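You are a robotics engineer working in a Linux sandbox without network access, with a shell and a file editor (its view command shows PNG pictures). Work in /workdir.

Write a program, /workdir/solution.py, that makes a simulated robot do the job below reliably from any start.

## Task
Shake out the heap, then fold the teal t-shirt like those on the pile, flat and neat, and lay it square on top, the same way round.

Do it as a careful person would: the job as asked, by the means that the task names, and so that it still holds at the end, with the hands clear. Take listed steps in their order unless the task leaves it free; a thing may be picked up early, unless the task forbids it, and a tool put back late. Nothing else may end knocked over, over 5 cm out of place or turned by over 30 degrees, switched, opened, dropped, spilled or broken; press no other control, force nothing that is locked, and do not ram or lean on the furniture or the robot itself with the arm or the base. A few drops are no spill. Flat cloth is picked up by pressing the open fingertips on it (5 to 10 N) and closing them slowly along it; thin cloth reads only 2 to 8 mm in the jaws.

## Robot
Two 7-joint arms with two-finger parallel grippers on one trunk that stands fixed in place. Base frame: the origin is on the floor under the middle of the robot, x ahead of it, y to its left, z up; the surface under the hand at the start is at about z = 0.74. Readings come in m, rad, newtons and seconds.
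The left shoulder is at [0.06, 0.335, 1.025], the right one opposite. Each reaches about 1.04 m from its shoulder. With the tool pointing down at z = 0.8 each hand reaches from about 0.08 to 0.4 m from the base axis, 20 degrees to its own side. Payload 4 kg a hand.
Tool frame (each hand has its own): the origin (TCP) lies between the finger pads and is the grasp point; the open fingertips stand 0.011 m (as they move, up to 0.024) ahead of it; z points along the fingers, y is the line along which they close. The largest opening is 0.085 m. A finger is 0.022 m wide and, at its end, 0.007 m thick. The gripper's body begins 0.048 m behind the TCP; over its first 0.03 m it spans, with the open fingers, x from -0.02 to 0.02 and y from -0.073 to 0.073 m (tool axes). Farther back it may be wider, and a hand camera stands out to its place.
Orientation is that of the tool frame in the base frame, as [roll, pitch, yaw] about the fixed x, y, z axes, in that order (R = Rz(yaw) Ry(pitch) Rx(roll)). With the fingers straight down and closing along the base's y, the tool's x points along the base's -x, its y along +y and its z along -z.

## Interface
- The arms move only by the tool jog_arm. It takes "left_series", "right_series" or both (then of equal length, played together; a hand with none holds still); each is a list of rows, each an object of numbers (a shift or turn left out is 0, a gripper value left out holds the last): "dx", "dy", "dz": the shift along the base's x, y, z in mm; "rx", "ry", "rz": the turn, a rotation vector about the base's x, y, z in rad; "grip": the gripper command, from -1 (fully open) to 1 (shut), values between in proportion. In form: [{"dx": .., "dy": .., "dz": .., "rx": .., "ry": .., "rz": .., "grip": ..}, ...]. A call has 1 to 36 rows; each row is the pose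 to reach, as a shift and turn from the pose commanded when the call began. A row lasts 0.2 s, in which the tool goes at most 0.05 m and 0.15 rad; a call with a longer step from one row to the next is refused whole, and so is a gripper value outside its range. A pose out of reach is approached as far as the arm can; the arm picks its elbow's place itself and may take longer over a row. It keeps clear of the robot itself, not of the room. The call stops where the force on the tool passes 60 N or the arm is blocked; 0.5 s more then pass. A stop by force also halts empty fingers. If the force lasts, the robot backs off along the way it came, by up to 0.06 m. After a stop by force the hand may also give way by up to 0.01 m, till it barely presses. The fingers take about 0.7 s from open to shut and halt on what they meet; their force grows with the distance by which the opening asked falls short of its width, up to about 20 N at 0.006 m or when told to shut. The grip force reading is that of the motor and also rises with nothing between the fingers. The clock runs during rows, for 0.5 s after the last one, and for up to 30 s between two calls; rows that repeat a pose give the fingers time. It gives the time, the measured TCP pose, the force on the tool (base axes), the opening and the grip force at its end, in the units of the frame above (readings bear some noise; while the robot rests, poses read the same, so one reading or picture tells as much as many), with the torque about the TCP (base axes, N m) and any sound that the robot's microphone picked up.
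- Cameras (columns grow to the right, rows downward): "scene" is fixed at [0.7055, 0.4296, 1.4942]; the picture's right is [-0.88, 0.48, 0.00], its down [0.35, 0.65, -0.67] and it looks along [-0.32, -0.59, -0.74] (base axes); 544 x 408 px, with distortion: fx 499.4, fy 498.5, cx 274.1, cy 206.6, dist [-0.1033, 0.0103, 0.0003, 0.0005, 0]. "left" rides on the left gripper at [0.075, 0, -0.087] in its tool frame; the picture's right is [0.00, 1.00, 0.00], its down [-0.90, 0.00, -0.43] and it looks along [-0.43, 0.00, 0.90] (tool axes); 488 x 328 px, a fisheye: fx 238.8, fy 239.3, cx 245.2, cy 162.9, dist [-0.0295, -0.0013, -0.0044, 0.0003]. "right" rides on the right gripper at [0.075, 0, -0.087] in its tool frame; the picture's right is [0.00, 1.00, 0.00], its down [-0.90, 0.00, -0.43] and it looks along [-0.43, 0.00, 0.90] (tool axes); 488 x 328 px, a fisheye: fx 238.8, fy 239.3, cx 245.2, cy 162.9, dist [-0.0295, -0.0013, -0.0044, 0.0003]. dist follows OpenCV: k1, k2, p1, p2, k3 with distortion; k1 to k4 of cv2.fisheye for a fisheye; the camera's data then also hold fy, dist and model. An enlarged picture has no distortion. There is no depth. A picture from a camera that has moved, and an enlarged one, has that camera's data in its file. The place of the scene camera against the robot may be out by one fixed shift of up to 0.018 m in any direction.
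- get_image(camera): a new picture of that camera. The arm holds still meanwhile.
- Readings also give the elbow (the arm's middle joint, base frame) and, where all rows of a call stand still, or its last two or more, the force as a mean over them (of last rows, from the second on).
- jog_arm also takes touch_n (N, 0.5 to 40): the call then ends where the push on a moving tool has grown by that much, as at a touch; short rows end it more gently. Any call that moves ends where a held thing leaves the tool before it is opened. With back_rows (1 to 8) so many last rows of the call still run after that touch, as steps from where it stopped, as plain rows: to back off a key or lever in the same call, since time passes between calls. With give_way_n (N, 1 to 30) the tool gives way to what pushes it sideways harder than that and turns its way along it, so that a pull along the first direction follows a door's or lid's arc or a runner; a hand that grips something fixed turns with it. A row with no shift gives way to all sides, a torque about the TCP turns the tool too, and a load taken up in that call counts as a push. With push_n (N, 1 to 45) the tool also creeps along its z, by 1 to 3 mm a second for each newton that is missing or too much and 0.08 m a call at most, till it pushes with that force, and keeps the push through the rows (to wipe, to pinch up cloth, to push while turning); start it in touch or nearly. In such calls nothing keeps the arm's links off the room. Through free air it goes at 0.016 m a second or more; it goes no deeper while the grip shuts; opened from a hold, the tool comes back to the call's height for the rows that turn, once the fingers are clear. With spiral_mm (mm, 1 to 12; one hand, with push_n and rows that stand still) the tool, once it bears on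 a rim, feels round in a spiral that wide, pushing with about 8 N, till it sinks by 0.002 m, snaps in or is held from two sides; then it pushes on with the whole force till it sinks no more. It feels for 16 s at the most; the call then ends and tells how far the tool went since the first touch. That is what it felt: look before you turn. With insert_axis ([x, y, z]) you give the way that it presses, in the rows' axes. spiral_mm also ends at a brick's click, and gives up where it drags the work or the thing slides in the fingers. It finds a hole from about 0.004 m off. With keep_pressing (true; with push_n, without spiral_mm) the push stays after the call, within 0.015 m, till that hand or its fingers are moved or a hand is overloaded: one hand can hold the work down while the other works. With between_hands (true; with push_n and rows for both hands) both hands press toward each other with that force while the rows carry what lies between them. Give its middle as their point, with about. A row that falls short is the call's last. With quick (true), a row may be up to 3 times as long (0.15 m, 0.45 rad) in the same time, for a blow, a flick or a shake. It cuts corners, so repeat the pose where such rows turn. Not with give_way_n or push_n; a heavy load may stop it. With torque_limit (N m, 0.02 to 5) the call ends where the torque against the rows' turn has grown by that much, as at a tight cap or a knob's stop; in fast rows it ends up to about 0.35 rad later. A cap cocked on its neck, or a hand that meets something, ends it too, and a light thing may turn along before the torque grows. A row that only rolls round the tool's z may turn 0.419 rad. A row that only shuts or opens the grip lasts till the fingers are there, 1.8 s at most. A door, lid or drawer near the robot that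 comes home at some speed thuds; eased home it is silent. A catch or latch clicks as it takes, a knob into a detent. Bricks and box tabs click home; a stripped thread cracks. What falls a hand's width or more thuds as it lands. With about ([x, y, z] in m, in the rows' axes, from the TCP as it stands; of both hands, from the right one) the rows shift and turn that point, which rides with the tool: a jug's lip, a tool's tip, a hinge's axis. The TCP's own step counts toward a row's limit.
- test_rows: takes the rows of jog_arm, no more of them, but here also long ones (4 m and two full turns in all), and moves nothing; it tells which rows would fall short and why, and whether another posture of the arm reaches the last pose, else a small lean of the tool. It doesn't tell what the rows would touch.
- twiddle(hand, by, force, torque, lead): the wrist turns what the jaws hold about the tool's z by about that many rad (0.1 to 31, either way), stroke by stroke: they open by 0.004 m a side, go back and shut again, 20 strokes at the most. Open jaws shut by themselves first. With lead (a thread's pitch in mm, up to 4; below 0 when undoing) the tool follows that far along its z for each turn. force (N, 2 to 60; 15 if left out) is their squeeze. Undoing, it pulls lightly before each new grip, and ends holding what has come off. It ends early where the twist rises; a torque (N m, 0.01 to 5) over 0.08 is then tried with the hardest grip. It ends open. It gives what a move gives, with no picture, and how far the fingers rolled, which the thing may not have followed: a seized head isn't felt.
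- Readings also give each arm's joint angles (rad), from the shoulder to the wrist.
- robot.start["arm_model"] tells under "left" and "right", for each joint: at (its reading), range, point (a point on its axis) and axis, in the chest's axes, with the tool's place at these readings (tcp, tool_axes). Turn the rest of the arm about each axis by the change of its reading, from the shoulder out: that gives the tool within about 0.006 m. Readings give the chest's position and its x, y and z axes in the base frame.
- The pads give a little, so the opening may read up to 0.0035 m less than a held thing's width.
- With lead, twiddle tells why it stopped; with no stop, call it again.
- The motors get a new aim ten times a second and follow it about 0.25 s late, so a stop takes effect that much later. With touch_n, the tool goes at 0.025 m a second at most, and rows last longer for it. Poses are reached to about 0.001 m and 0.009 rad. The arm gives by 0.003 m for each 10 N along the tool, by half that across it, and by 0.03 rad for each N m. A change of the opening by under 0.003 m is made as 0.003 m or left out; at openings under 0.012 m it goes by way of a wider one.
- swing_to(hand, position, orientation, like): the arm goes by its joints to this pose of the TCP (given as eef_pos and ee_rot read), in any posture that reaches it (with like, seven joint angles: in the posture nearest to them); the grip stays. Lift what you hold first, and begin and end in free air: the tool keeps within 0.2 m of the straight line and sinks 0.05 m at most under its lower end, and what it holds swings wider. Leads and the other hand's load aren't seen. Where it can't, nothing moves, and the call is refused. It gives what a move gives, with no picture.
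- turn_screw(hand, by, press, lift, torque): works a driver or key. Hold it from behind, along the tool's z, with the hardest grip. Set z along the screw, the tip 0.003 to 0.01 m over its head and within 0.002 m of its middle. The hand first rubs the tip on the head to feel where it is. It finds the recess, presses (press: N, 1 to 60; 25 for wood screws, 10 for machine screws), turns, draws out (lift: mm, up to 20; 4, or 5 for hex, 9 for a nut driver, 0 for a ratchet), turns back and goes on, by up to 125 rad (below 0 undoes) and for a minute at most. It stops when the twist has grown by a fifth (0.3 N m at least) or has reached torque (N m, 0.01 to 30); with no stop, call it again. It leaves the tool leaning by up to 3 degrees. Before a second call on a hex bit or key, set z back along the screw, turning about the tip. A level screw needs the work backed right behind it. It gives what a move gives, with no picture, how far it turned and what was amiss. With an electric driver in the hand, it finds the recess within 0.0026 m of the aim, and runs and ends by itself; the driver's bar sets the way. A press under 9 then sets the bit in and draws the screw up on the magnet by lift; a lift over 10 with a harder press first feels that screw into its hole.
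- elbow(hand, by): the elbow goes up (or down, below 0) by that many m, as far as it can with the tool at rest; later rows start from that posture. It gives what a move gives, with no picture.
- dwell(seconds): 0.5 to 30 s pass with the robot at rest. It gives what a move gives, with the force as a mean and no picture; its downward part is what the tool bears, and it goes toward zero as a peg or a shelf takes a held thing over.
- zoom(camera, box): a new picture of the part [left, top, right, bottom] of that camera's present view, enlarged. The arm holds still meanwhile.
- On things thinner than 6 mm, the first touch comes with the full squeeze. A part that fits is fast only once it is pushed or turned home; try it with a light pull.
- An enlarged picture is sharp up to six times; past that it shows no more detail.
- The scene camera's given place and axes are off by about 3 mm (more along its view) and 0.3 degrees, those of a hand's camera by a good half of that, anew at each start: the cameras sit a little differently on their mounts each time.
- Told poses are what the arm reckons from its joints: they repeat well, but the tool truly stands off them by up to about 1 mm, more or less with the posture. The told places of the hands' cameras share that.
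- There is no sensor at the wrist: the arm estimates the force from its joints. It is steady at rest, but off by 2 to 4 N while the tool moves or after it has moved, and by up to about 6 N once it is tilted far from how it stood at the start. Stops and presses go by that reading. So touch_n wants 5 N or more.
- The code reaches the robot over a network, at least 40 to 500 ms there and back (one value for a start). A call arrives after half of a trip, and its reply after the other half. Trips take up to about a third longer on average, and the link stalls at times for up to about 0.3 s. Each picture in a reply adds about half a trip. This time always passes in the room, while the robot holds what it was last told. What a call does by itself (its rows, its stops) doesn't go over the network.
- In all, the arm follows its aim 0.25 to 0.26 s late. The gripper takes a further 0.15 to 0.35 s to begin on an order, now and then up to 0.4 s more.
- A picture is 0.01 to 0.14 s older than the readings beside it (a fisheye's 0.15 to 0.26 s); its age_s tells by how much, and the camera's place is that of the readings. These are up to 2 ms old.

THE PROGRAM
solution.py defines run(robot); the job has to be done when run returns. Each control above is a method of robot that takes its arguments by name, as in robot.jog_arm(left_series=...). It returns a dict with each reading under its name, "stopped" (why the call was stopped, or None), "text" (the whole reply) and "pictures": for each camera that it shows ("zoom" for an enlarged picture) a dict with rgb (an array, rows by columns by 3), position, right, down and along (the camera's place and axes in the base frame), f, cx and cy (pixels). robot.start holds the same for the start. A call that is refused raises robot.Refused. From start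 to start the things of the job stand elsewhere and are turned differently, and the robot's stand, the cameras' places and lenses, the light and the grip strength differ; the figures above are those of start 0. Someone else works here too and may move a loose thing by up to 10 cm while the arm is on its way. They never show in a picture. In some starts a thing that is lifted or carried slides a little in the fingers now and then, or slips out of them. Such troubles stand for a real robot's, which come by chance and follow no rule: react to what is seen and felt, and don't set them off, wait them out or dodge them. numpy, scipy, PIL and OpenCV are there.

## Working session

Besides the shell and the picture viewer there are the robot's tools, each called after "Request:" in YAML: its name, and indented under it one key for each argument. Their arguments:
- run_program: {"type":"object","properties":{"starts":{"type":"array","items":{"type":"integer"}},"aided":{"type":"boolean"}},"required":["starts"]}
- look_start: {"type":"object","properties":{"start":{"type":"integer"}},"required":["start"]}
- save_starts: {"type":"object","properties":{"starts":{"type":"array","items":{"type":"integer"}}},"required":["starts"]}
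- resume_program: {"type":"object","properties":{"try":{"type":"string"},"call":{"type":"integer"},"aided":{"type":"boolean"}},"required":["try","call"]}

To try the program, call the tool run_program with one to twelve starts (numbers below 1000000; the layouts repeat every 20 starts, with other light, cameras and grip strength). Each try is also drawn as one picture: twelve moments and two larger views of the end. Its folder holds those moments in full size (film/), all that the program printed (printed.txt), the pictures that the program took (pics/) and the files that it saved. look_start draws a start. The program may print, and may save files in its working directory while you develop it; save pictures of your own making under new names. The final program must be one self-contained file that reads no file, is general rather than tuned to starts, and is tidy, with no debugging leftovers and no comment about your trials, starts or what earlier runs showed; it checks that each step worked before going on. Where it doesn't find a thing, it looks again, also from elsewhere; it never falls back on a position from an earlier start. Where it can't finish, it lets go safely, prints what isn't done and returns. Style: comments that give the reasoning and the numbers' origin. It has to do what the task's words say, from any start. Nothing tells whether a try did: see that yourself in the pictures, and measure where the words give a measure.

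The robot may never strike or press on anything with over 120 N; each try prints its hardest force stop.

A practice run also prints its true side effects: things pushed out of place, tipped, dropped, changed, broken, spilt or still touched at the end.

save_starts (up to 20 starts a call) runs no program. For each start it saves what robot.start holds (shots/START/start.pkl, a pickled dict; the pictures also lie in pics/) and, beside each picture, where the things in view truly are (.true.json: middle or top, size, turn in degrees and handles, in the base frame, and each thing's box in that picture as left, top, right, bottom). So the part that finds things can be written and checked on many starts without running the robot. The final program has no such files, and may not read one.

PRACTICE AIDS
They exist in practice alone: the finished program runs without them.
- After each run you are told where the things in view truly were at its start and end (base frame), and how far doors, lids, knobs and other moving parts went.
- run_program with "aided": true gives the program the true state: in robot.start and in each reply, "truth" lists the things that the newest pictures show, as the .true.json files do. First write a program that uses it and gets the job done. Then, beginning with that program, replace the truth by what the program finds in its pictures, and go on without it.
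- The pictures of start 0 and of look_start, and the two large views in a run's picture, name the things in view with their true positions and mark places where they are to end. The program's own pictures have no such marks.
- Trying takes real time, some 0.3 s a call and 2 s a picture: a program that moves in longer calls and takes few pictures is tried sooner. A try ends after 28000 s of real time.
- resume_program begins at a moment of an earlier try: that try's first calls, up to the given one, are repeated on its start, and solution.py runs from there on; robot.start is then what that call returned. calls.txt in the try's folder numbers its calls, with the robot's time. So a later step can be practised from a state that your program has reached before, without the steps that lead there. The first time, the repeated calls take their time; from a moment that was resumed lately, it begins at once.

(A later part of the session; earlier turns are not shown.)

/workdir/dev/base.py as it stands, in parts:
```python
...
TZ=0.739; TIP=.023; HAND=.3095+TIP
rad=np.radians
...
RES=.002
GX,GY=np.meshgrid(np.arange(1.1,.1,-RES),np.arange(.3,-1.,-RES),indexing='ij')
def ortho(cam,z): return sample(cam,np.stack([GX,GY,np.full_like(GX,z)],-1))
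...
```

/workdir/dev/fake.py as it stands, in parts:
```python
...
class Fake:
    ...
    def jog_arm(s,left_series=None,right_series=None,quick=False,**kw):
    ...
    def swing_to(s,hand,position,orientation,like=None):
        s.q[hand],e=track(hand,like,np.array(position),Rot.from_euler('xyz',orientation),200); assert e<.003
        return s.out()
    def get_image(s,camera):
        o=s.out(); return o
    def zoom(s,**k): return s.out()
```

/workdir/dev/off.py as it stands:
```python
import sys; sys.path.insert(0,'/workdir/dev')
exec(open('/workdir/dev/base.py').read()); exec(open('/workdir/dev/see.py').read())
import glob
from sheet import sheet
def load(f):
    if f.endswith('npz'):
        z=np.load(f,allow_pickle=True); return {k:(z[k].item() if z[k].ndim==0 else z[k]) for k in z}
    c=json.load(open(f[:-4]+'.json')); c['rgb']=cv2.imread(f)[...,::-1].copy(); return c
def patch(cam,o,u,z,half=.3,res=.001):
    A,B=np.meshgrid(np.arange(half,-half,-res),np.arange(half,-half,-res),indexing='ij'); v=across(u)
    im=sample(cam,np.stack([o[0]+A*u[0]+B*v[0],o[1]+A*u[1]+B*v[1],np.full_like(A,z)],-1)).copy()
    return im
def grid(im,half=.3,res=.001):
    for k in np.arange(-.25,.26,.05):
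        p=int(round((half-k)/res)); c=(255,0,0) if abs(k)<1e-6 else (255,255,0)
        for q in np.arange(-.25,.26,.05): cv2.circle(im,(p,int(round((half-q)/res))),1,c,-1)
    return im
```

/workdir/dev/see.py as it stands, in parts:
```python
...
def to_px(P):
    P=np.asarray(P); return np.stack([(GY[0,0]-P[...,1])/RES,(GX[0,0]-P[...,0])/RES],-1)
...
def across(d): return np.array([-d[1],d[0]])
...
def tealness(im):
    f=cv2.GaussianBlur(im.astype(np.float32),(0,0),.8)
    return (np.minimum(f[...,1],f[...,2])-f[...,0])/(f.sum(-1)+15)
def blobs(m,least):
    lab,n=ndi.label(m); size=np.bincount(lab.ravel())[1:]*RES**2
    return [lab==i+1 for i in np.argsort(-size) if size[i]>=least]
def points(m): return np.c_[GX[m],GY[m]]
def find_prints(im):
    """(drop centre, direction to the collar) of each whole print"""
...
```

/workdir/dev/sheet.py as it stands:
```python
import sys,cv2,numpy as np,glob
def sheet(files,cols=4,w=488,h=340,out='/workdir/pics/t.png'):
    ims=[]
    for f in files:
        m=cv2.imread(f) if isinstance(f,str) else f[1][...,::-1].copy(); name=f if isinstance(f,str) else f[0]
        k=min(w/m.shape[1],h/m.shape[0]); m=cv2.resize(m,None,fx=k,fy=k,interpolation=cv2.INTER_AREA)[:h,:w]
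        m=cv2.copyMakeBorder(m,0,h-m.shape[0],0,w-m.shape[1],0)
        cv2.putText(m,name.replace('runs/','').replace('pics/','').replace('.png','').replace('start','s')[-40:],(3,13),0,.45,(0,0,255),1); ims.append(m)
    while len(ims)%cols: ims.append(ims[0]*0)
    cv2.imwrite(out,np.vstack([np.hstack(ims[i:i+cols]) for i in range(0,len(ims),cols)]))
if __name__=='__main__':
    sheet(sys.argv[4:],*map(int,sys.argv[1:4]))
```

```bash
cd /workdir; python3 - <<'E'
exec(open('/workdir/dev/off.py').read())
import pickle
ims=[]
for s in range(20):
    st=pickle.load(open(f'shots/{s}/start.pkl','rb')); c=st['pictures']['scene']
    im=ortho(c,TZ+.04)[130:480,280:620]
    ims.append((str(s),im))
    print(s,[(p[0].round(3).tolist(),round(np.degrees(np.arctan2(p[1][1],p[1][0])),1)) for p in find_prints(ortho(c,TZ+.04))])
sheet(ims,7,220,226)
E
```

```text
0 [([0.394, -0.624], np.float64(4.0))]
1 [([0.378, -0.665], np.float64(8.4))]
2 []
3 [([0.406, -0.559], np.float64(14.8))]
4 []
5 []
6 []
7 []
8 []
9 []
10 [([0.403, -0.627], np.float64(-6.4))]
11 []
12 [([0.402, -0.65], np.float64(-12.1))]
13 []
14 []
15 []
16 []
17 []
18 []
19 []
```

View /workdir/pics/t.png

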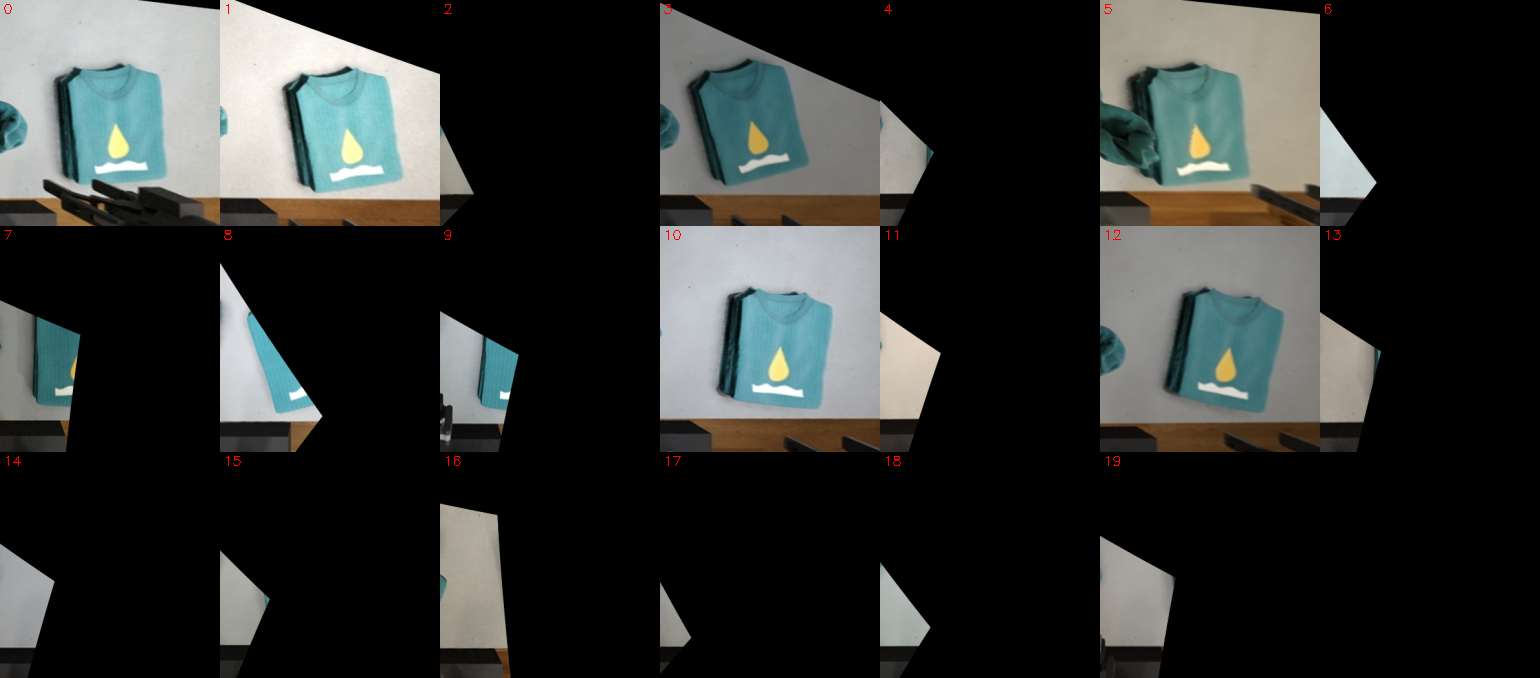

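```bash
cd /workdir; cat > dev/p1.py <<'E'
exec(open('/workdir/dev/off.py').read())
import pickle
def unit(a): return np.array([np.cos(a),np.sin(a)])
def read(im,P):
    p=to_px(P).astype(np.float32); return cv2.remap(im,p[...,0],p[...,1],cv2.INTER_LINEAR)
def find_prints(im):
    f=cv2.GaussianBlur(im.astype(np.float32),(0,0),.8); t=tealness(im)
    yellow=(f[...,1]-f[...,2])/(f.sum(-1)+15)
    out=[]
    for m in blobs((yellow>.08)&(t<0),.0012):
        ring=ndi.binary_dilation(m,iterations=6)&~ndi.binary_dilation(m,iterations=3)
        if m.sum()*RES**2>.008 or (t[ring]>.06).mean()<.7: continue
        pale=np.clip((f[...,0]/np.median(f[ring][:,0])-1.3),0,1)*np.clip(1-t/np.median(t[ring]),0,1)
        pale=pale.astype(np.float32)
        drop=points(m).mean(0); A=rad(np.arange(0,360,3)); U=np.stack([np.cos(A),np.sin(A)],-1)[:,None]; V=U[...,::-1]*[-1,1]
        line=lambda d:read(pale,drop-U*d+V*np.linspace(-.065,.065,14)[:,None]).mean(1)
        score=line(.07)-(line(.042)+line(.098))/2; u=U[np.argmax(score),0]
        if score.max()<.4: continue
        for _ in range(2):
            d=np.stack([GX,GY],-1)-drop; w=(pale>.5)&(abs(d@u+.07)<.025)&(abs(d@across(u))<.095)
            P=points(w); n=np.linalg.eigh(np.cov(P.T))[1][:,0]; u=n*np.sign(n@u)
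        out.append((drop,u,score.max(),m.sum()*RES**2,(drop-P.mean(0))@u,(drop-P.mean(0))@across(u)))
    return out
ims=[]
for s in range(20):
    st=pickle.load(open(f'shots/{s}/start.pkl','rb')); c=st['pictures']['right']
    im=ortho(c,TZ+.04); ims.append((str(s),im[130:480,280:620]))
    for p in find_prints(im):
        mid=p[0]+.055*p[1]; yaw=np.degrees(np.arctan2(p[1][1],p[1][0]))
        print(s,mid.round(3),round(yaw,1),np.round(p[2:],4),'rest %.3f'%(-mid[1]-.504+.15*np.sin(rad(yaw))))
for f in sorted(glob.glob('runs/007_start*/pics/*_right.png')):
    if int(f.split('/')[-1][:3])<6: print(f,[(p[0].round(3),p[1].round(3),np.round(p[2:],4)) for p in find_prints(ortho(load(f),TZ+.04))])
sheet(ims,7,220,226)
E
python3 dev/p1.py
```

```text
0 [ 0.448 -0.599] 4.1 [0.8331 0.0041 0.0671 0.0017] rest 0.105
1 [ 0.439 -0.629] 9.6 [0.8515 0.0041 0.0671 0.002 ] rest 0.150
2 [ 0.428 -0.55 ] -0.7 [0.9284 0.0047 0.0685 0.0023] rest 0.044
3 [ 0.452 -0.549] 14.9 [0.9224 0.0044 0.0686 0.0027] rest 0.084
4 [ 0.44  -0.539] -2.0 [0.9121 0.0047 0.0686 0.0031] rest 0.030
5 [ 0.447 -0.536] 6.7 [ 9.646e-01  4.700e-03  6.760e-02 -7.000e-04] rest 0.050
6 [ 0.437 -0.574] -6.6 [0.96   0.0042 0.0677 0.0023] rest 0.052
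7 [ 0.448 -0.5  ] -1.3 [0.9003 0.0046 0.0689 0.0023] rest -0.007
8 [ 0.453 -0.504] 16.7 [0.9337 0.0035 0.0668 0.0017] rest 0.043
9 [ 0.448 -0.535] -5.6 [0.9618 0.0041 0.0676 0.0022] rest 0.016
10 [ 0.441 -0.632] -6.2 [0.8826 0.0039 0.0674 0.0023] rest 0.111
12 [ 0.449 -0.648] -12.5 [0.9221 0.0045 0.0675 0.0024] rest 0.111
13 [ 0.419 -0.574] -2.9 [0.9207 0.0049 0.0689 0.0032] rest 0.062
14 [ 0.426 -0.613] 14.1 [ 0.4801  0.0039  0.0616 -0.0426] rest 0.146
15 [ 0.459 -0.518] 8.8 [0.9369 0.0045 0.0687 0.0025] rest 0.037
16 [ 0.443 -0.614] 9.7 [0.9638 0.0046 0.0685 0.0034] rest 0.135
17 [ 0.455 -0.624] 9.5 [0.963  0.0042 0.0685 0.0022] rest 0.145
18 [ 0.445 -0.639] 10.0 [0.9667 0.0044 0.0687 0.0028] rest 0.161
19 [ 0.426 -0.618] 5.0 [ 0.9705  0.0042  0.0676 -0.0024] rest 0.128
runs/007_start0/pics/000_right.png [(array([ 0.393, -0.602]), array([0.997, 0.071]), array([0.8331, 0.0041, 0.0671, 0.0017]))]
runs/007_start0/pics/003_right.png [(array([ 0.397, -0.607]), array([0.997, 0.075]), array([0.9569, 0.0044, 0.0684, 0.001 ]))]
runs/007_start1/pics/000_right.png [(array([ 0.385, -0.638]), array([0.986, 0.167]), array([0.8515, 0.0041, 0.0671, 0.002 ]))]
runs/007_start1/pics/003_right.png [(array([ 0.388, -0.644]), array([0.986, 0.167]), array([0.9553, 0.0044, 0.0683, 0.0012]))]
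runs/007_start10/pics/000_right.png [(array([ 0.386, -0.626]), array([ 0.994, -0.108]), array([0.8826, 0.0039, 0.0674, 0.0023]))]
runs/007_start10/pics/003_right.png [(array([ 0.394, -0.626]), array([ 0.994, -0.106]), array([0.951 , 0.004 , 0.0682, 0.0013]))]
runs/007_start12/pics/000_right.png [(array([ 0.395, -0.636]), array([ 0.976, -0.217]), array([0.9221, 0.0045, 0.0675, 0.0024]))]
runs/007_start12/pics/003_right.png [(array([ 0.4  , -0.639]), array([ 0.977, -0.215]), array([0.8991, 0.0048, 0.0689, 0.0013]))]
runs/007_start18/pics/000_right.png [(array([ 0.391, -0.648]), array([0.985, 0.173]), array([0.9667, 0.0044, 0.0687, 0.0028]))]
runs/007_start18/pics/003_right.png [(array([ 0.394, -0.645]), array([0.983, 0.182]), array([0.9331, 0.0047, 0.069 , 0.0015]))]
runs/007_start2/pics/000_right.png [(array([ 0.373, -0.549]), array([ 1.   , -0.013]), array([0.9284, 0.0047, 0.0685, 0.0023]))]
runs/007_start2/pics/003_right.png [(array([ 0.378, -0.55 ]), array([ 1.   , -0.004]), array([0.9066, 0.005 , 0.0687, 0.0011]))]
runs/007_start7/pics/000_right.png [(array([ 0.393, -0.499]), array([ 1.   , -0.023]), array([0.9003, 0.0046, 0.0689, 0.0023]))]
runs/007_start7/pics/003_right.png [(array([ 0.397, -0.497]), array([ 1.   , -0.024]), array([0.8828, 0.0049, 0.0696, 0.0021]))]
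runs/007_start8/pics/000_right.png [(array([ 0.401, -0.52 ]), array([0.958, 0.287]), array([0.9337, 0.0035, 0.0668, 0.0017]))]
runs/007_start8/pics/003_right.png [(array([ 0.41 , -0.524]), array([0.959, 0.284]), array([9.708e-01, 3.700e-03, 6.750e-02, 7.000e-04]))]
```

View /workdir/pics/t.png

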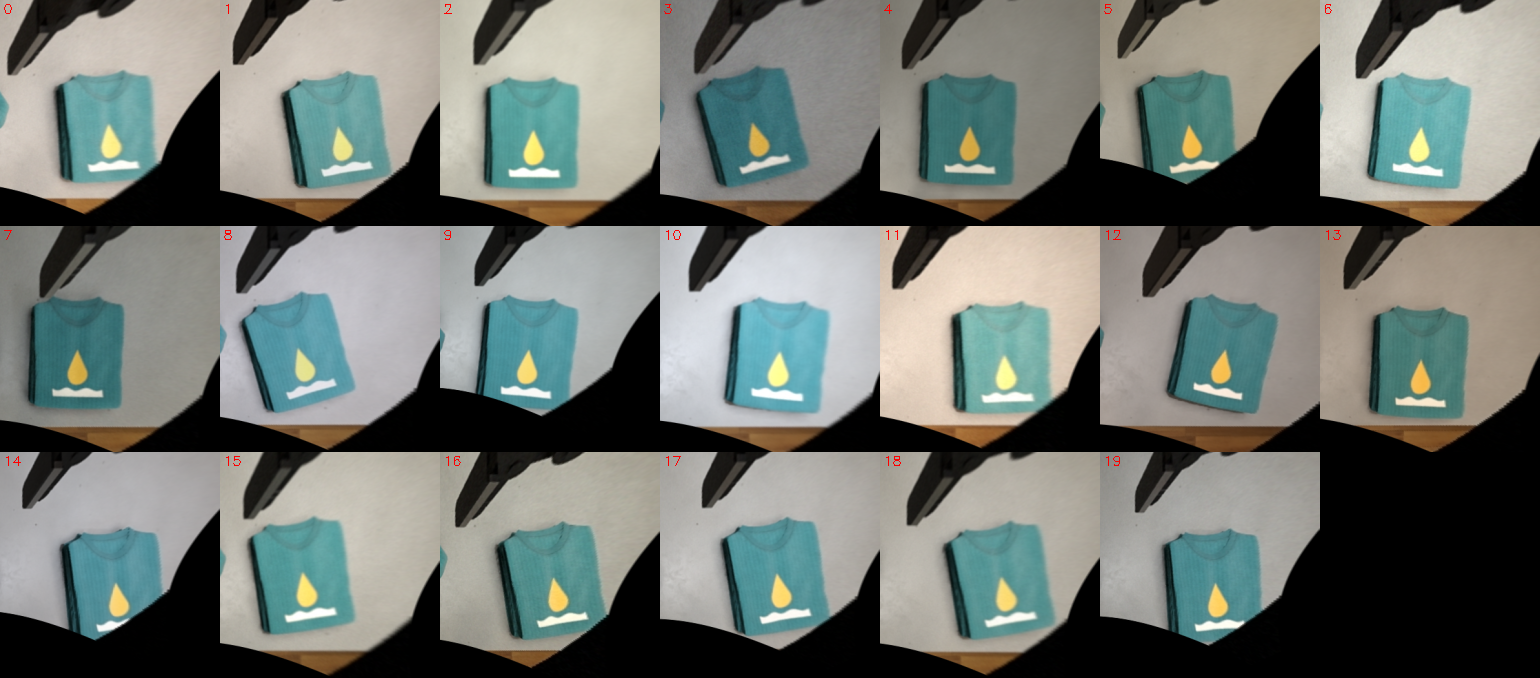

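```bash
cd /workdir; grep -h -o " w[0-9] " runs/*/printed.txt | sort | uniq -c; grep -h -i "left the\|leaves\|slip\|no longer" runs/*/printed.txt runs/*/calls.txt | cut -c1-260 | sort | uniq -c | sort -rn | head; grep -h " w0 " runs/00[5-8]*/printed.txt | head -8 | cut -c1-170; python3 - <<'E'
import pickle
S=pickle.load(open('/workdir/shots/0/start.pkl','rb')); print(S['arm_model']['left']['range']); print([k for k in S]); print([k for k in S['pictures']['right']])
E
head -c 1500 runs/014_start10/calls.txt
```

```text
      4  w0 
     18  w2 
     29  w3 
     34  w4 
      6  w6 
      2  w7 
      2  w8 
[[-3.05433, 3.05433], [-2.19911, 2.19911], [-3.05433, 3.05433], [0.03491, 2.53073], [-3.05433, 3.05433], [-2.04204, 2.04204], [-3.05433, 3.05433]]
['stopped', 'text', 'clock', 'left_eef_pos', 'left_ee_rot', 'left_contact_force', 'left_ft_torque', 'left_width', 'left_finger_force', 'left_joint angles', 'left_elbow', 'right_eef_pos', 'right_ee_rot', 'right_contact_force', 'right_ft_torque', 'right_width', 'right_finger_force', 'right_joint angles', 'right_elbow', 'chest position', 'chest axes', 'pictures', 'arm_model']
['position', 'right', 'down', 'along', 'f', 'cx', 'cy', 'fy', 'dist', 'model', 'age_s', 'rgb']
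1 4.1 s jog_arm
2 4.2 s get_image
3 4.3 s get_image
4 11.2 s jog_arm
5 22.7 s jog_arm
6 22.7 s get_image
7 29.1 s jog_arm
8 32.4 s jog_arm
9 36.5 s jog_arm
10 45.3 s jog_arm
11 49.3 s jog_arm
12 50.1 s jog_arm
13 56.2 s swing_to
14 56.2 s get_image
15 56.4 s get_image
16 56.6 s zoom
17 67.6 s jog_arm
18 71.2 s jog_arm
19 73.9 s jog_arm
20 83.2 s jog_arm
21 85.5 s jog_arm
22 89.0 s swing_to
23 93.5 s swing_to
24 95.0 s jog_arm
25 97.8 s swing_to
26 101.8 s swing_to
27 101.9 s get_image
28 102.0 s get_image
29 102.3 s zoom
30 108.1 s swing_to
31 113.9 s swing_to
32 123.1 s jog_arm
33 127.0 s jog_arm
34 127.1 s get_image
35 133.0 s jog_arm
36 135.4 s jog_arm
37 140.2 s swing_to
38 145.6 s swing_to
39 145.6 s get_image
40 145.7 s get_image
41 145.8 s zoom
42 149.4 s swing_to
43 152.9 s swing_to
44 162.2 s jog_arm
45 165.2 s jog_arm
46 165.2 s get_image
47 171.1 s jog_arm
48 171.2 s get_image
49 175.9 s jog_arm
50 178.8 s jog_arm
51 180.8 s jog_arm
52 185.4 s swing_to
53 188.9 s swing_to
54 189.0 s get_image
55 189.1 s get_image
56 189.2 s zoom
57 193.2 s swing_to
58 197.7 s jog_arm
59 202.3 s jog_arm
60 204.0 s jog_arm
61 204.9 s swing_to
62 209.3 s swing_to
63 209.4 s get_image
64 209.5 s get_image
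65 209.6 s zoom
66 214.2 s swing_to
67 222.8 s jog_arm
68 225.6 s jog_arm
69 227.4 s jog_arm
70 228.4 s swing_to
71 233.0 s swing_to
72 233.1 s get_image
73 233.2 s get_image
74 233.3 s zoom
75 237.9 s swing_to
76 242.8 s swing_to
77 265.0 s jog_arm
78 268.2 s jog_arm
79 268.3 s get_i
```

```bash
cd /workdir; cat > dev/m1.py <<'E'
import cv2
import numpy as np
from scipy import ndimage as ndi
from scipy.spatial.transform import Rotation as Rot

HANDS = L, R = 'left', 'right'
SIDE = {L: 1, R: -1}
OTHER = {L: R, R: L}
SHOULDER = {h: np.array([.06, .335 * SIDE[h], 1.025]) for h in HANDS}
UPPER_ARM, FOREARM = .421, .314
TIP = .023
HAND = .3095 + TIP
TABLE = .739
PILE_TOP = TABLE + .04
LEFT_LIMIT = .175
MID = -.065

NEAR, COLLAR, HALF = -.115, .23, .135
BODY = .2275

rad = np.radians


class Miss(Exception):
    """A step did not do what it should."""


def unit(degrees):
    return np.array([np.cos(rad(degrees)), np.sin(rad(degrees))])


def bearing(d):
    return np.degrees(np.arctan2(d[1], d[0]))


def across(d):
    return np.array([-d[1], d[0]])


def length(v):
    return np.linalg.norm(v, axis=-1)


def norm(v):
    return v / length(v)


def wrap(degrees):
    return (degrees + 180) % 360 - 180


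class Frame:
    def __init__(self, drop, up):
        self.drop, self.up, self.left, self.yaw = drop, up, across(up), bearing(up)

    def at(self, a, b):
        return self.drop + np.multiply.outer(a, self.up) + np.multiply.outer(b, self.left)

    def local(self, xy):
        return (xy - self.drop) @ self.up, (xy - self.drop) @ self.left

    def shifted(self, a, b):
        return Frame(self.at(a, b), self.up)


# ---------------------------------------------------------------- seeing

RES = .002
GRID = np.stack(np.meshgrid(np.arange(1.1, .1, -RES), np.arange(.36, -1., -RES), indexing='ij'), -1)


def to_pixel(xy):
    return ((GRID[0, 0] - xy) / RES)[..., ::-1]


def project(cam, points):
    d = points - np.asarray(cam['position'])
    x, y, z = (d @ np.asarray(cam[k]) for k in ('right', 'down', 'along'))
    r = np.hypot(x, y) + 1e-12
    angle = np.arctan2(r, z)
    if cam.get('model') == 'fisheye':
        scale = angle * np.polyval([*cam['dist'][::-1], 1], angle ** 2) / r
    else:
        scale = 1 / np.maximum(z, 1e-6)
    uv = np.stack([cam['f'] * x * scale + cam['cx'], cam.get('fy', cam['f']) * y * scale + cam['cy']], -1)
    return np.where(angle[..., None] < 1.25, uv, -1e3).astype(np.float32)


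def tealness(im):
    return (np.minimum(im[..., 1], im[..., 2]) - im[..., 0]) / (im.sum(-1) + 15)


def top_view(cam, z):
    uv = project(cam, np.dstack([GRID, np.full(GRID.shape[:2], z)]))
    im = cv2.GaussianBlur(cv2.remap(cam['rgb'], uv[..., 0], uv[..., 1], cv2.INTER_LINEAR).astype(np.float32), (0, 0), .8)
    table = im[(abs(GRID[..., 0] - .62) < .38) & (GRID[..., 1] < LEFT_LIMIT) & (im.sum(-1) > 120)]
    table = table[tealness(table) < .04]
    return im * (170 / np.median(table, axis=0)).astype(np.float32) if len(table) else im


def read(im, xy):
    return ndi.map_coordinates(im.astype(np.float32), np.moveaxis(to_pixel(xy)[..., ::-1], -1, 0), order=1)


def fill(polygon):
    m = np.zeros(GRID.shape[:2], np.uint8)
    return cv2.fillPoly(m, [np.round(to_pixel(polygon) * 8).astype(np.int32)], 1, shift=3) > 0


def area(m):
    return m.sum() * RES ** 2


def blobs(m, least):
    labels, _ = ndi.label(m)
    size = np.bincount(labels.ravel())[1:] * RES ** 2
    return [labels == i + 1 for i in np.argsort(-size) if size[i] >= least]


def find_drops(im):
    teal = tealness(im)
    yellow = (im[..., 1] - im[..., 2]) / (im.sum(-1) + 15)
    found = []
    for m in blobs((yellow > .055) & (teal < .01), .0004):
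        if area(m) < .008:
            ring = ndi.binary_dilation(m, iterations=6) & ~ndi.binary_dilation(m, iterations=3)
            if (teal[ring] > .05).mean() > .7:
                found.append((m, ring))
    return found


def find_prints(im):
    teal = tealness(im)
    found = []
    for m, ring in find_drops(im):
        drop = GRID[m].mean(0)
        pale = np.clip(im[..., 0] / np.median(im[ring][:, 0]) - 1.1, 0, 1) * np.clip(1 - teal / np.median(teal[ring]), 0, 1)
        frames = [Frame(drop, unit(a)) for a in range(0, 360, 3)]
        b = np.linspace(-.065, .065, 14)
        lines = read(pale, np.array([[f.at(a, b) for a in (-.069, -.042, -.098)] for f in frames])).mean(-1)
        score = lines @ [1, -.5, -.5]
        if score.max() < .4 or area(m) < .002:
            continue
        frame = frames[np.argmax(score)]
        for _ in range(2):
            a, b = frame.local(GRID)
            band = GRID[(pale > .4) & (abs(a + .069) < .025) & (abs(b) < .095)]
            up = np.linalg.eigh(np.cov(band.T))[1][:, 0]
            frame = Frame(drop, up * np.sign(up @ frame.up))
        found.append(frame)
    return found


def rectangle(frame, margin):
    return frame.at(np.array([COLLAR + margin, NEAR - margin]).repeat(2), (HALF + margin) * np.array([1, -1, -1, 1]))


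def cloth_mask(cams, pile, heaped=False):
    z = TABLE + .004
    score, seen = [], []
    for cam in cams:
        im = top_view(cam, z)
        teal = tealness(im)
        dark = (im.sum(-1) < 150) & (teal < .04)
        dark = ndi.binary_dilation(ndi.binary_opening(dark, iterations=3), iterations=5)
        eye, corners = np.asarray(cam['position']), rectangle(pile, .022)
        shade = eye[:2] + (corners - eye[:2]) * (eye[2] - z) / (eye[2] - PILE_TOP)
        seen.append(~dark & ~fill(cv2.convexHull(np.r_[corners, shade].astype(np.float32))[:, 0]))
        level = np.median(teal[teal > .06]) if (teal > .06).any() else .2
        score.append(np.clip(teal / level, 0, 1))
    score, seen = np.array(score), np.array(seen)
    if heaped:
        cloth = np.where(seen, score, 1).min(0) * seen.any(0)
    else:
        cloth = (score * seen).sum(0) / np.maximum(seen.sum(0), 1)
    found = blobs(ndi.binary_opening(cloth > .38), .003)
    return ndi.binary_fill_holes(found[0]) if found else None


STEP = .003


def outline(m):
    contour = max(cv2.findContours(m.astype(np.uint8), cv2.RETR_EXTERNAL, cv2.CHAIN_APPROX_NONE)[0], key=len)[:, 0]
    c = ndi.gaussian_filter1d(GRID[contour[:, 1], contour[:, 0]], 1.2, axis=0, mode='wrap')
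    if np.sum(c[:, 0] * np.roll(c[:, 1], -1) - c[:, 1] * np.roll(c[:, 0], -1)) < 0:
        c = c[::-1]
    c = np.r_[c, c[:1]]
    way = np.r_[0, np.cumsum(length(np.diff(c, axis=0)))]
    return np.stack([np.interp(np.arange(0, way[-1], STEP), way, x) for x in c.T], -1)


def edge(m, start, direction, most=.5):
    steps = np.arange(0, most, .001)
    inside = read(m, np.asarray(start)[..., None, :] + steps[:, None] * direction) > .5
    return (inside * steps).max(-1)


def find_hems(m):
    c = outline(m)
    n = len(c)
    ahead, behind = np.roll(c, -20, 0) - c, c - np.roll(c, 20, 0)
    turn = wrap(bearing(ahead.T) - bearing(behind.T))
    corners = np.flatnonzero((turn > 45) & (turn == ndi.maximum_filter1d(turn, 31, mode='wrap')))
    found = []
    for i in corners:
        for j in corners:
            width = length(c[j] - c[i])
            if not .33 < width < .5:
                continue
            along = norm(c[j] - c[i])
            inward = across(along)
            bow = abs((c[(i + np.arange((j - i) % n)) % n] - c[i]) @ inward).max()
            angles = np.array([wrap(bearing(c[i - 70] - c[i]) - bearing(along)),
                               wrap(bearing(-along) - bearing(c[(j + 70) % n] - c[j]))])
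            body = c[i] + np.linspace(.06, width - .06, 9)[:, None, None] * along + np.linspace(.04, .24, 6)[:, None] * inward
            if bow < .035 and abs(angles - 92).max() < 28 and read(m, body).mean() > .9:
                found.append((abs(width - .45) / 4 + bow + abs(angles - 90).mean() / 1500, c[i], c[j]))
    return found


def corner_spot(m, corner, out, side, inset):
    near = GRID[m & (length(GRID - corner) < .12)]
    good = near[(near[:, 1] < LEFT_LIMIT) & (read(m, near + inset * out) > .5) & (read(m, near + .018 * side) > .5)
                & (read(m, near + .7 * (inset * out + .018 * side)) > .5)]
    if not len(good):
        raise Miss('a corner of the hem is out of reach')
    return good[np.argmax(good @ (1.5 * out + side))]


def tip_spot(m, tip, depth=.02):
    cloth = GRID[m]
    inward = norm(cloth[length(cloth - tip) < .045].mean(0) - tip)
    return tip + depth * inward, inward


def collar_frame(m, frame):
    b = np.arange(-.15, .151, .005)

    def lopsided(f):
        top = edge(m, f.at(.1, b), f.up, .2)
        return np.minimum(abs(top - top[::-1]), .015).mean()

    return min((Frame(frame.drop, unit(frame.yaw + a)) for a in np.arange(-6, 6.1, .5)), key=lopsided)


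E
cat > dev/m2.py <<'E'
# ---------------------------------------------------------------- moving

def tool(head, tilt, roll=0.):
    angles = np.stack(np.broadcast_arrays(roll, -tilt, head), -1)
    return Rot.from_euler('zyz', angles, degrees=True) * Rot.from_matrix(np.diag([1., -1, -1]))


def fingers(rotation):
    return rotation.as_matrix()[:, 2]


def radial(hand, xy):
    return bearing(xy[:2] - SHOULDER[hand][:2])


def wrist(hand, tip, head, tilt):
    t = rad(np.atleast_1d(tilt))
    along = np.c_[np.outer(np.sin(t), unit(head)), -np.cos(t)]
    return tip - HAND * along - SHOULDER[hand], along


def lean(hand, tip, head, tilt, far=.705):
    tilts = np.arange(-50, 125, .5)
    w, along = wrist(hand, tip, head, tilts)
    d = length(w)
    bend = np.arccos((w * along).sum(1) / d) - np.arccos(np.clip((d * d + FOREARM ** 2 - UPPER_ARM ** 2) / (2 * d * FOREARM), -1, 1))
    trouble = np.maximum(d - far, 0) + np.maximum(.28 - d, 0) + .2 * np.maximum(bend - 1.88, 0)
    return tilts[np.argmin(abs(tilts - tilt) + 1e4 * trouble)]


def heading(hand, xy, direction):
    r = radial(hand, xy)
    limit = np.interp(length(xy - SHOULDER[hand][:2]), [.33, .4, .68, .76, .9], [20, 90, 90, 40, 15])
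    return r + np.clip((bearing(direction) - r + 90) % 180 - 90, -limit, limit)


def chain(model, joints):
    turn, shift, axes, points = np.eye(3), np.array([0, 0, 1.025]), [], []
    for axis, point, zero, q in zip(np.array(model['axis']), np.array(model['point']), model['at'], joints):
        axes.append(turn @ axis)
        points.append(turn @ point + shift)
        joint = Rot.from_rotvec(axis * (q - zero)).as_matrix()
        shift, turn = shift + turn @ (point - joint @ point), turn @ joint
    return turn @ model['tcp'] + shift, Rot.from_matrix(turn @ np.array(model['tool_axes']).T), np.array(axes), np.array(points)


def posture(model, hand, tip, rotation, swivel):
    reach = tip - HAND * fingers(rotation) - SHOULDER[hand]
    n, d = norm(reach), min(length(reach), .73)
    up = norm([0, 0, 1] - n * n[2])
    a = (UPPER_ARM ** 2 + d * d - FOREARM ** 2) / (2 * d)
    elbow = SHOULDER[hand] + n * a + np.sqrt(UPPER_ARM ** 2 - a * a) * (unit(swivel) @ [up, np.cross(up, n) * SIDE[hand]])
    q = np.array([-.3, .9, -.8, 1.4, .7, 1.3, -.6])
    for _ in range(60):
        tcp, now, axes, points = chain(model, q)
        error = np.r_[tip - TIP * fingers(rotation) - tcp, .3 * (rotation * now.inv()).as_rotvec(), .4 * (elbow - points[3])]
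        jacobian = np.vstack([np.cross(axes, tcp - points).T, .3 * axes.T,
                              .4 * np.cross(axes, points[3] - points).T * (np.arange(7) < 3)])
        step = np.linalg.solve(jacobian.T @ jacobian + 1e-3 * np.eye(7), jacobian.T @ error)
        q += step * min(1, .15 / (abs(step).max() + 1e-9))
    return (q + np.pi) % (2 * np.pi) - np.pi


def at(xy, z, head=None, tilt=None, roll=None, width=None):
    return dict(tip=np.array([xy[0], xy[1], z], float), head=head, tilt=tilt, roll=roll, width=width)


def pair(x, z, span, tilt, y=MID, turn=0):
    return {h: at([x, y] + SIDE[h] * span / 2 * unit(90 + turn), z, .4 * turn - 20 * SIDE[h], tilt) for h in HANDS}


def jaws(hands, width, rows=1):
    return dict({h: dict(width=width) for h in hands}, rows=rows)


def let_go(hands, width=.025):
    return [jaws(hands, width * k) for k in (.33, .66, 1)]


def pause(rows):
    return dict(rows=rows)


class Arms:
    def __init__(self, robot):
        self.robot, self.last, self.angles, self.held = robot, robot.start, {}, set()

    def tcp(self, hand):
        return np.array(self.last[hand + '_eef_pos'])

    def rotation(self, hand):
        return Rot.from_euler('xyz', self.last[hand + '_ee_rot'])

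    def tip(self, hand):
        return self.tcp(hand) + TIP * fingers(self.rotation(hand))

    def span(self):
        return length(self.tip(L) - self.tip(R))

    def holds(self, hand):
        return .001 < self.last[hand + '_width'] < .02

    def state(self, hand):
        if hand not in self.angles:
            m = self.rotation(hand).as_matrix()
            head = bearing([-m[1, 1], m[0, 1]])
            self.angles[hand] = np.r_[head, bearing([-m[2, 2], m[:2, 2] @ unit(head)]), 0]
        return np.r_[self.tip(hand), self.angles[hand]]

    def up(self, hands, dz):
        return {h: at(self.tip(h), self.tip(h)[2] + dz) for h in hands}

    def plan(self, legs, step, turn):
        now = {h: self.state(h) for leg in legs for h in leg if h in HANDS}
        paths = {h: [] for h in now}
        share = np.linspace(0, 1, 41)[:, None]
        for leg in legs:
            dense, cost = {}, np.zeros(len(share) - 1)
            for h, start in now.items():
                goal, end = leg.get(h, {}), start.copy()
                if 'tip' in goal:
                    end[:3] = goal['tip']
                    if goal['head'] is not None:
                        end[3], end[5] = goal['head'], goal['roll'] or 0
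                    end[4] = lean(h, end[:3], end[3], end[4] if goal['tilt'] is None else goal['tilt'], leg.get('far', .705))
                poses = start + share * (end - start)
                if 'tip' in goal:
                    poses[1:-1, 4] = [lean(h, p[:3], p[3], p[4], leg.get('far', .715)) for p in poses[1:-1]]
                rotations = tool(*poses[:, 3:].T)
                angle = (rotations[1:] * rotations[:-1].inv()).magnitude()
                way = length(np.diff(poses[:, :3], axis=0)) + TIP * angle
                cost = np.max([cost, way / leg.get('step', step), angle / turn], axis=0)
                dense[h], now[h] = poses, end
            spent = np.r_[0, np.cumsum(cost + 1e-6)]
            rows = max(leg.get('rows', 1), int(np.ceil(spent[-1] - 1e-3)))
            for h in now:
                paths[h] += [(np.array([np.interp(spent[-1] * i / rows, spent, x) for x in dense[h].T]), leg.get(h, {}).get('width'))
                             for i in range(1, rows + 1)]
        return paths

    def row(self, hand, pose, width):
        rotation = tool(*pose[3:])
        shift = (pose[:3] - TIP * fingers(rotation) - self.tcp(hand)) * 1000
        turn = (rotation * self.rotation(hand).inv()).as_rotvec()
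        row = dict(zip(('dx', 'dy', 'dz', 'rx', 'ry', 'rz'), map(float, [*shift, *turn])))
        if width is not None:
            row['grip'] = float(np.clip(1 - 2 * width / .085, -1, 1))
        return row

    def go(self, *legs, step=.045, turn=.135, **options):
        paths = self.plan(legs, step, turn)
        for first in range(0, len(next(iter(paths.values()))), 36):
            part = {h: path[first:first + 36] for h, path in paths.items()}
            self.last = self.robot.jog_arm(**{h + '_series': [self.row(h, *r) for r in p] for h, p in part.items()}, **options)
            for h, p in part.items():
                self.angles[h] = min((pose for pose, _ in p[::-1]), key=lambda pose: round(
                    (tool(*pose[3:]) * self.rotation(h).inv()).magnitude(), 1) + round(length(pose[:3] - self.tip(h)), 2))[3:]
                if any(width for _, width in p):
                    self.held.discard(h)
            if not all(map(self.holds, self.held)):
                raise Miss('the shirt slipped out of the fingers')
            if self.last['stopped'] and 'touch_n' in options:
                return
            if self.last['stopped'] or max(length(self.tip(h) - p[-1][0][:3]) for h, p in part.items()) > .015:
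                raise Miss('a move ended early: %s' % (self.last['stopped'] or 'out of reach'))

    def fast(self, *legs):
        self.go(*legs, step=.09, turn=.28, quick=True)

    def swing(self, hand, goal, swivel=35):
        angles = np.r_[goal['head'], lean(hand, goal['tip'], goal['head'], goal['tilt']), goal['roll'] or 0]
        rotation = tool(*angles)
        if length(self.tip(hand) - goal['tip']) > .005 or (rotation * self.rotation(hand).inv()).magnitude() > .03:
            like = posture(self.robot.start['arm_model'][hand], hand, goal['tip'], rotation, swivel)
            self.last = self.robot.swing_to(hand=hand, position=(goal['tip'] - TIP * fingers(rotation)).tolist(),
                                            orientation=rotation.as_euler('xyz').tolist(), like=like.tolist())
        self.angles[hand] = angles

    def picture(self, camera):
        return self.robot.get_image(camera=camera)['pictures'][camera]

    def pinch(self, spots, width=.03, crossed=False):
        low = {}
        for h, spot in spots.items():
            tilt = lean(h, spot['tip'] + [0, 0, .01], spot['head'], spot['tilt'])
            forward = .011 * np.cos(rad(tilt)) * np.clip(tilt / 20, -1, 1)
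            low[h] = dict(spot, tilt=tilt, tip=spot['tip'] + [*forward * unit(spot['head']), .011 * abs(np.sin(rad(tilt)))])

        def level(dz, opening=None, **more):
            return dict({h: dict(s, tip=s['tip'] + [0, 0, dz], width=opening) for h, s in low.items()}, **more)

        for h in spots:
            self.swing(h, level(.16)[h], 65 if crossed and h == R else 35)
        for sink, opening in (0, width), (.002, width + .015):
            self.fast(level(.09, opening), level(.02, step=.04), *[level(dz - sink) for dz in (.006, .001, 0)],
                      *[level(.0005 * k - sink, opening * (1 - k / 4)) for k in (1, 2, 3, 4)], level(.0025 - sink, rows=2))
            if all(map(self.holds, spots)):
                self.held |= set(spots)
                return
            self.fast(*let_go(spots))
        raise Miss('the fingers got no cloth')

    def stretch(self):
        apart = norm(self.tip(L) - self.tip(R))
        ends = {h: self.tip(h) + .19 * SIDE[h] * apart for h in HANDS}
        self.go({h: at(p, p[2]) for h, p in ends.items()}, step=.005, touch_n=6)
        return self.span()


E
cat > dev/m3.py <<'E'
# ---------------------------------------------------------------- the job

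VIEW = {L: at([.35, .14], 1.35, 0, 27), R: at([.35, -.18], 1.35, 0, 27)}
HEM_INSET = .012
RIGHT_LINE, LEFT_LINE, OVERSHOOT = .13, .142, .025
CENTRE_PULL = True


class Job:
    def __init__(self, robot):
        self.arms = Arms(robot)
        self.pile = self.cams = self.ends = None
        self.on_pile = False

    def clear(self, hands=HANDS):
        arms = self.arms
        arms.fast({h: at(arms.tip(h), max(arms.tip(h)[2], TABLE + .14)) for h in hands}, jaws(hands, .085))

    def look(self, heaped=False):
        self.clear()
        for h in sorted(HANDS, key=lambda h: SIDE[h] * self.arms.tip(h)[1]):
            self.arms.swing(h, VIEW[h], 55)
        self.cams = [self.arms.picture(h) for h in HANDS]
        if self.pile is None:
            self.find_pile()
        return cloth_mask(self.cams, self.pile, heaped)

    def look_down(self, xy):
        self.arms.swing(R, at(xy - [.04, 0], 1.2, 0, 22), 45)
        return self.arms.picture(R)

    def find_pile(self):
        seen = [f for cam in self.cams for f in find_prints(top_view(cam, PILE_TOP))]
        places = [f.at(.055, 0) for f in sorted(seen, key=lambda f: f.drop[1])[:1]]
        for xy in places + [np.array([x, y]) for y in (-.55, -.75) for x in (.45, .7)]:
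            found = find_prints(top_view(self.look_down(xy), PILE_TOP))
            if found:
                self.pile = min(found, key=lambda f: f.drop[1])
                return
        raise Miss('the pile was not found')

    def shirt_frame(self, z=TABLE + .006):
        found = [f for cam in self.cams for f in find_prints(top_view(cam, z)) if length(f.drop - self.pile.drop) > .15]
        return Frame(np.mean([f.drop for f in found], 0), norm(sum(f.up for f in found))) if found else None

    # ---- shaking out

    def pinch_tips(self, m, tips, depth=.02):
        spots = {}
        for h, tip in tips.items():
            xy, inward = tip_spot(m, tip, depth)
            spots[h] = at(xy, TABLE, heading(h, xy, inward), 0)
        self.arms.pinch(spots, .04)

    @staticmethod
    def reachable(m):
        c = outline(m)
        c = c[(c[:, 1] < LEFT_LIMIT) & (c[:, 0] > .225) & (c[:, 0] < .96)]
        if not len(c):
            raise Miss('the shirt is out of reach')
        return c

    def streak(self, hand, shakes):
        arms, other = self.arms, OTHER[hand]
        far, near = np.array({R: ([.76, -.02], [.33, -.24]), L: ([.72, -.15], [.3, .08])}[hand])
        head = radial(hand, far)
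        arms.swing(other, VIEW[other], 55)
        arms.fast(arms.up([hand], .12), {hand: at(far - [.08, 0], 1.2, head, 45)}, {hand: at(far, 1.53, head, 85)},
                  *[{hand: at(far - [dx, 0], 1.53 + dz), 'step': .14} for dx, dz in [(.1, -.05), (0, .02)] * shakes],
                  pause(2), {hand: at(near, .93, radial(hand, near), 10), 'step': .075})
        self.cams = [arms.picture(other)]
        m = cloth_mask(self.cams, self.pile)
        if m is None:
            raise Miss('the drawn-out shirt was not seen')
        c = self.reachable(m)
        reach = length(c - near) * ((c - near) @ (far - near) > 0)
        if reach.max() < .25:
            raise Miss('the shirt did not come loose')
        self.pinch_tips(m, {other: c[np.argmax(reach)]})
        return reach.max()

    def shake_out(self, m):
        arms, c = self.arms, self.reachable(m)
        tip = c[np.argmax(length(c - GRID[m].mean(0)))]
        hand = R if tip[1] < 0 else L
        self.pinch_tips(m, {hand: tip}, .025)
        for turn in range(3):
            reach = self.streak(hand, 2 if turn == 0 else 1)
            if turn == 2 or turn == 1 and reach > .4:
                return
            arms.fast(*let_go([hand], .06), arms.up([hand], .12), jaws([hand], .085))
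            hand = OTHER[hand]

    def hang(self, turn=0):
        arms = self.arms
        span = min(arms.span(), .4)
        arms.fast(arms.up(HANDS, .1), pair(.6 if turn else .72, 1.15, span, 45, turn=turn / 2), pair(.8, 1.45, span, 78))
        return arms.stretch() - .01

    def lay(self, span):
        arms = self.arms
        x = .95 - max(span - .45, 0) / 6
        shake = [dict(pair(.8 + dx, 1.45 + dz, span, 78), step=.14) for dx, dz in [(-.06, .03), (.05, -.03), (-.06, .03), (.03, 0)]]
        arms.fast(*shake, dict(pair(x, 1.43, span, 88), step=.04), pause(4), dict(pair(x - .07, 1.38, span, 80), step=.045),
                  dict(pair(.34, .87, min(span, .6), 10), step=.06))
        arms.go(pair(.28, TABLE + .02, min(span, .46), 0), *let_go(HANDS, .03), step=.03)
        self.ends = [arms.tip(h)[:2] for h in HANDS]

    def pinch_hem(self, m, corners, out):
        side = norm(corners[L] - corners[R])
        spots = {}
        for h in HANDS:
            xy = corner_spot(m, corners[h], out, SIDE[h] * side, HEM_INSET)
            spots[h] = at(xy, TABLE, heading(h, xy, out), 0)
        self.arms.pinch(spots)
        return np.clip(wrap(bearing(side) - 90), -90, 90)

    def change_hands(self, span):
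        arms = self.arms
        arms.fast(pair(.62, 1.44, span, 60, -.17, -45), pair(.54, 1.36, span, 45, -.22, -90),
                  dict(pair(.54, 1.05, span, 25, -.22, -90), step=.07), dict(pair(.54, .82, span, 15, -.04, -90), step=.06))
        arms.go(pair(.54, TABLE + .02, span, 10, .03, -90), *let_go(HANDS, .03), step=.03)
        corners = {OTHER[h]: arms.tip(h)[:2] for h in HANDS}
        m = self.look()
        if m is None:
            raise Miss('the shirt was not seen')
        return self.hang(self.pinch_hem(m, corners, np.array([0., 1])))

    def lay_from_hem(self, m, first, second):
        face_up = any(length(GRID[d].mean(0) - self.pile.drop) > .15
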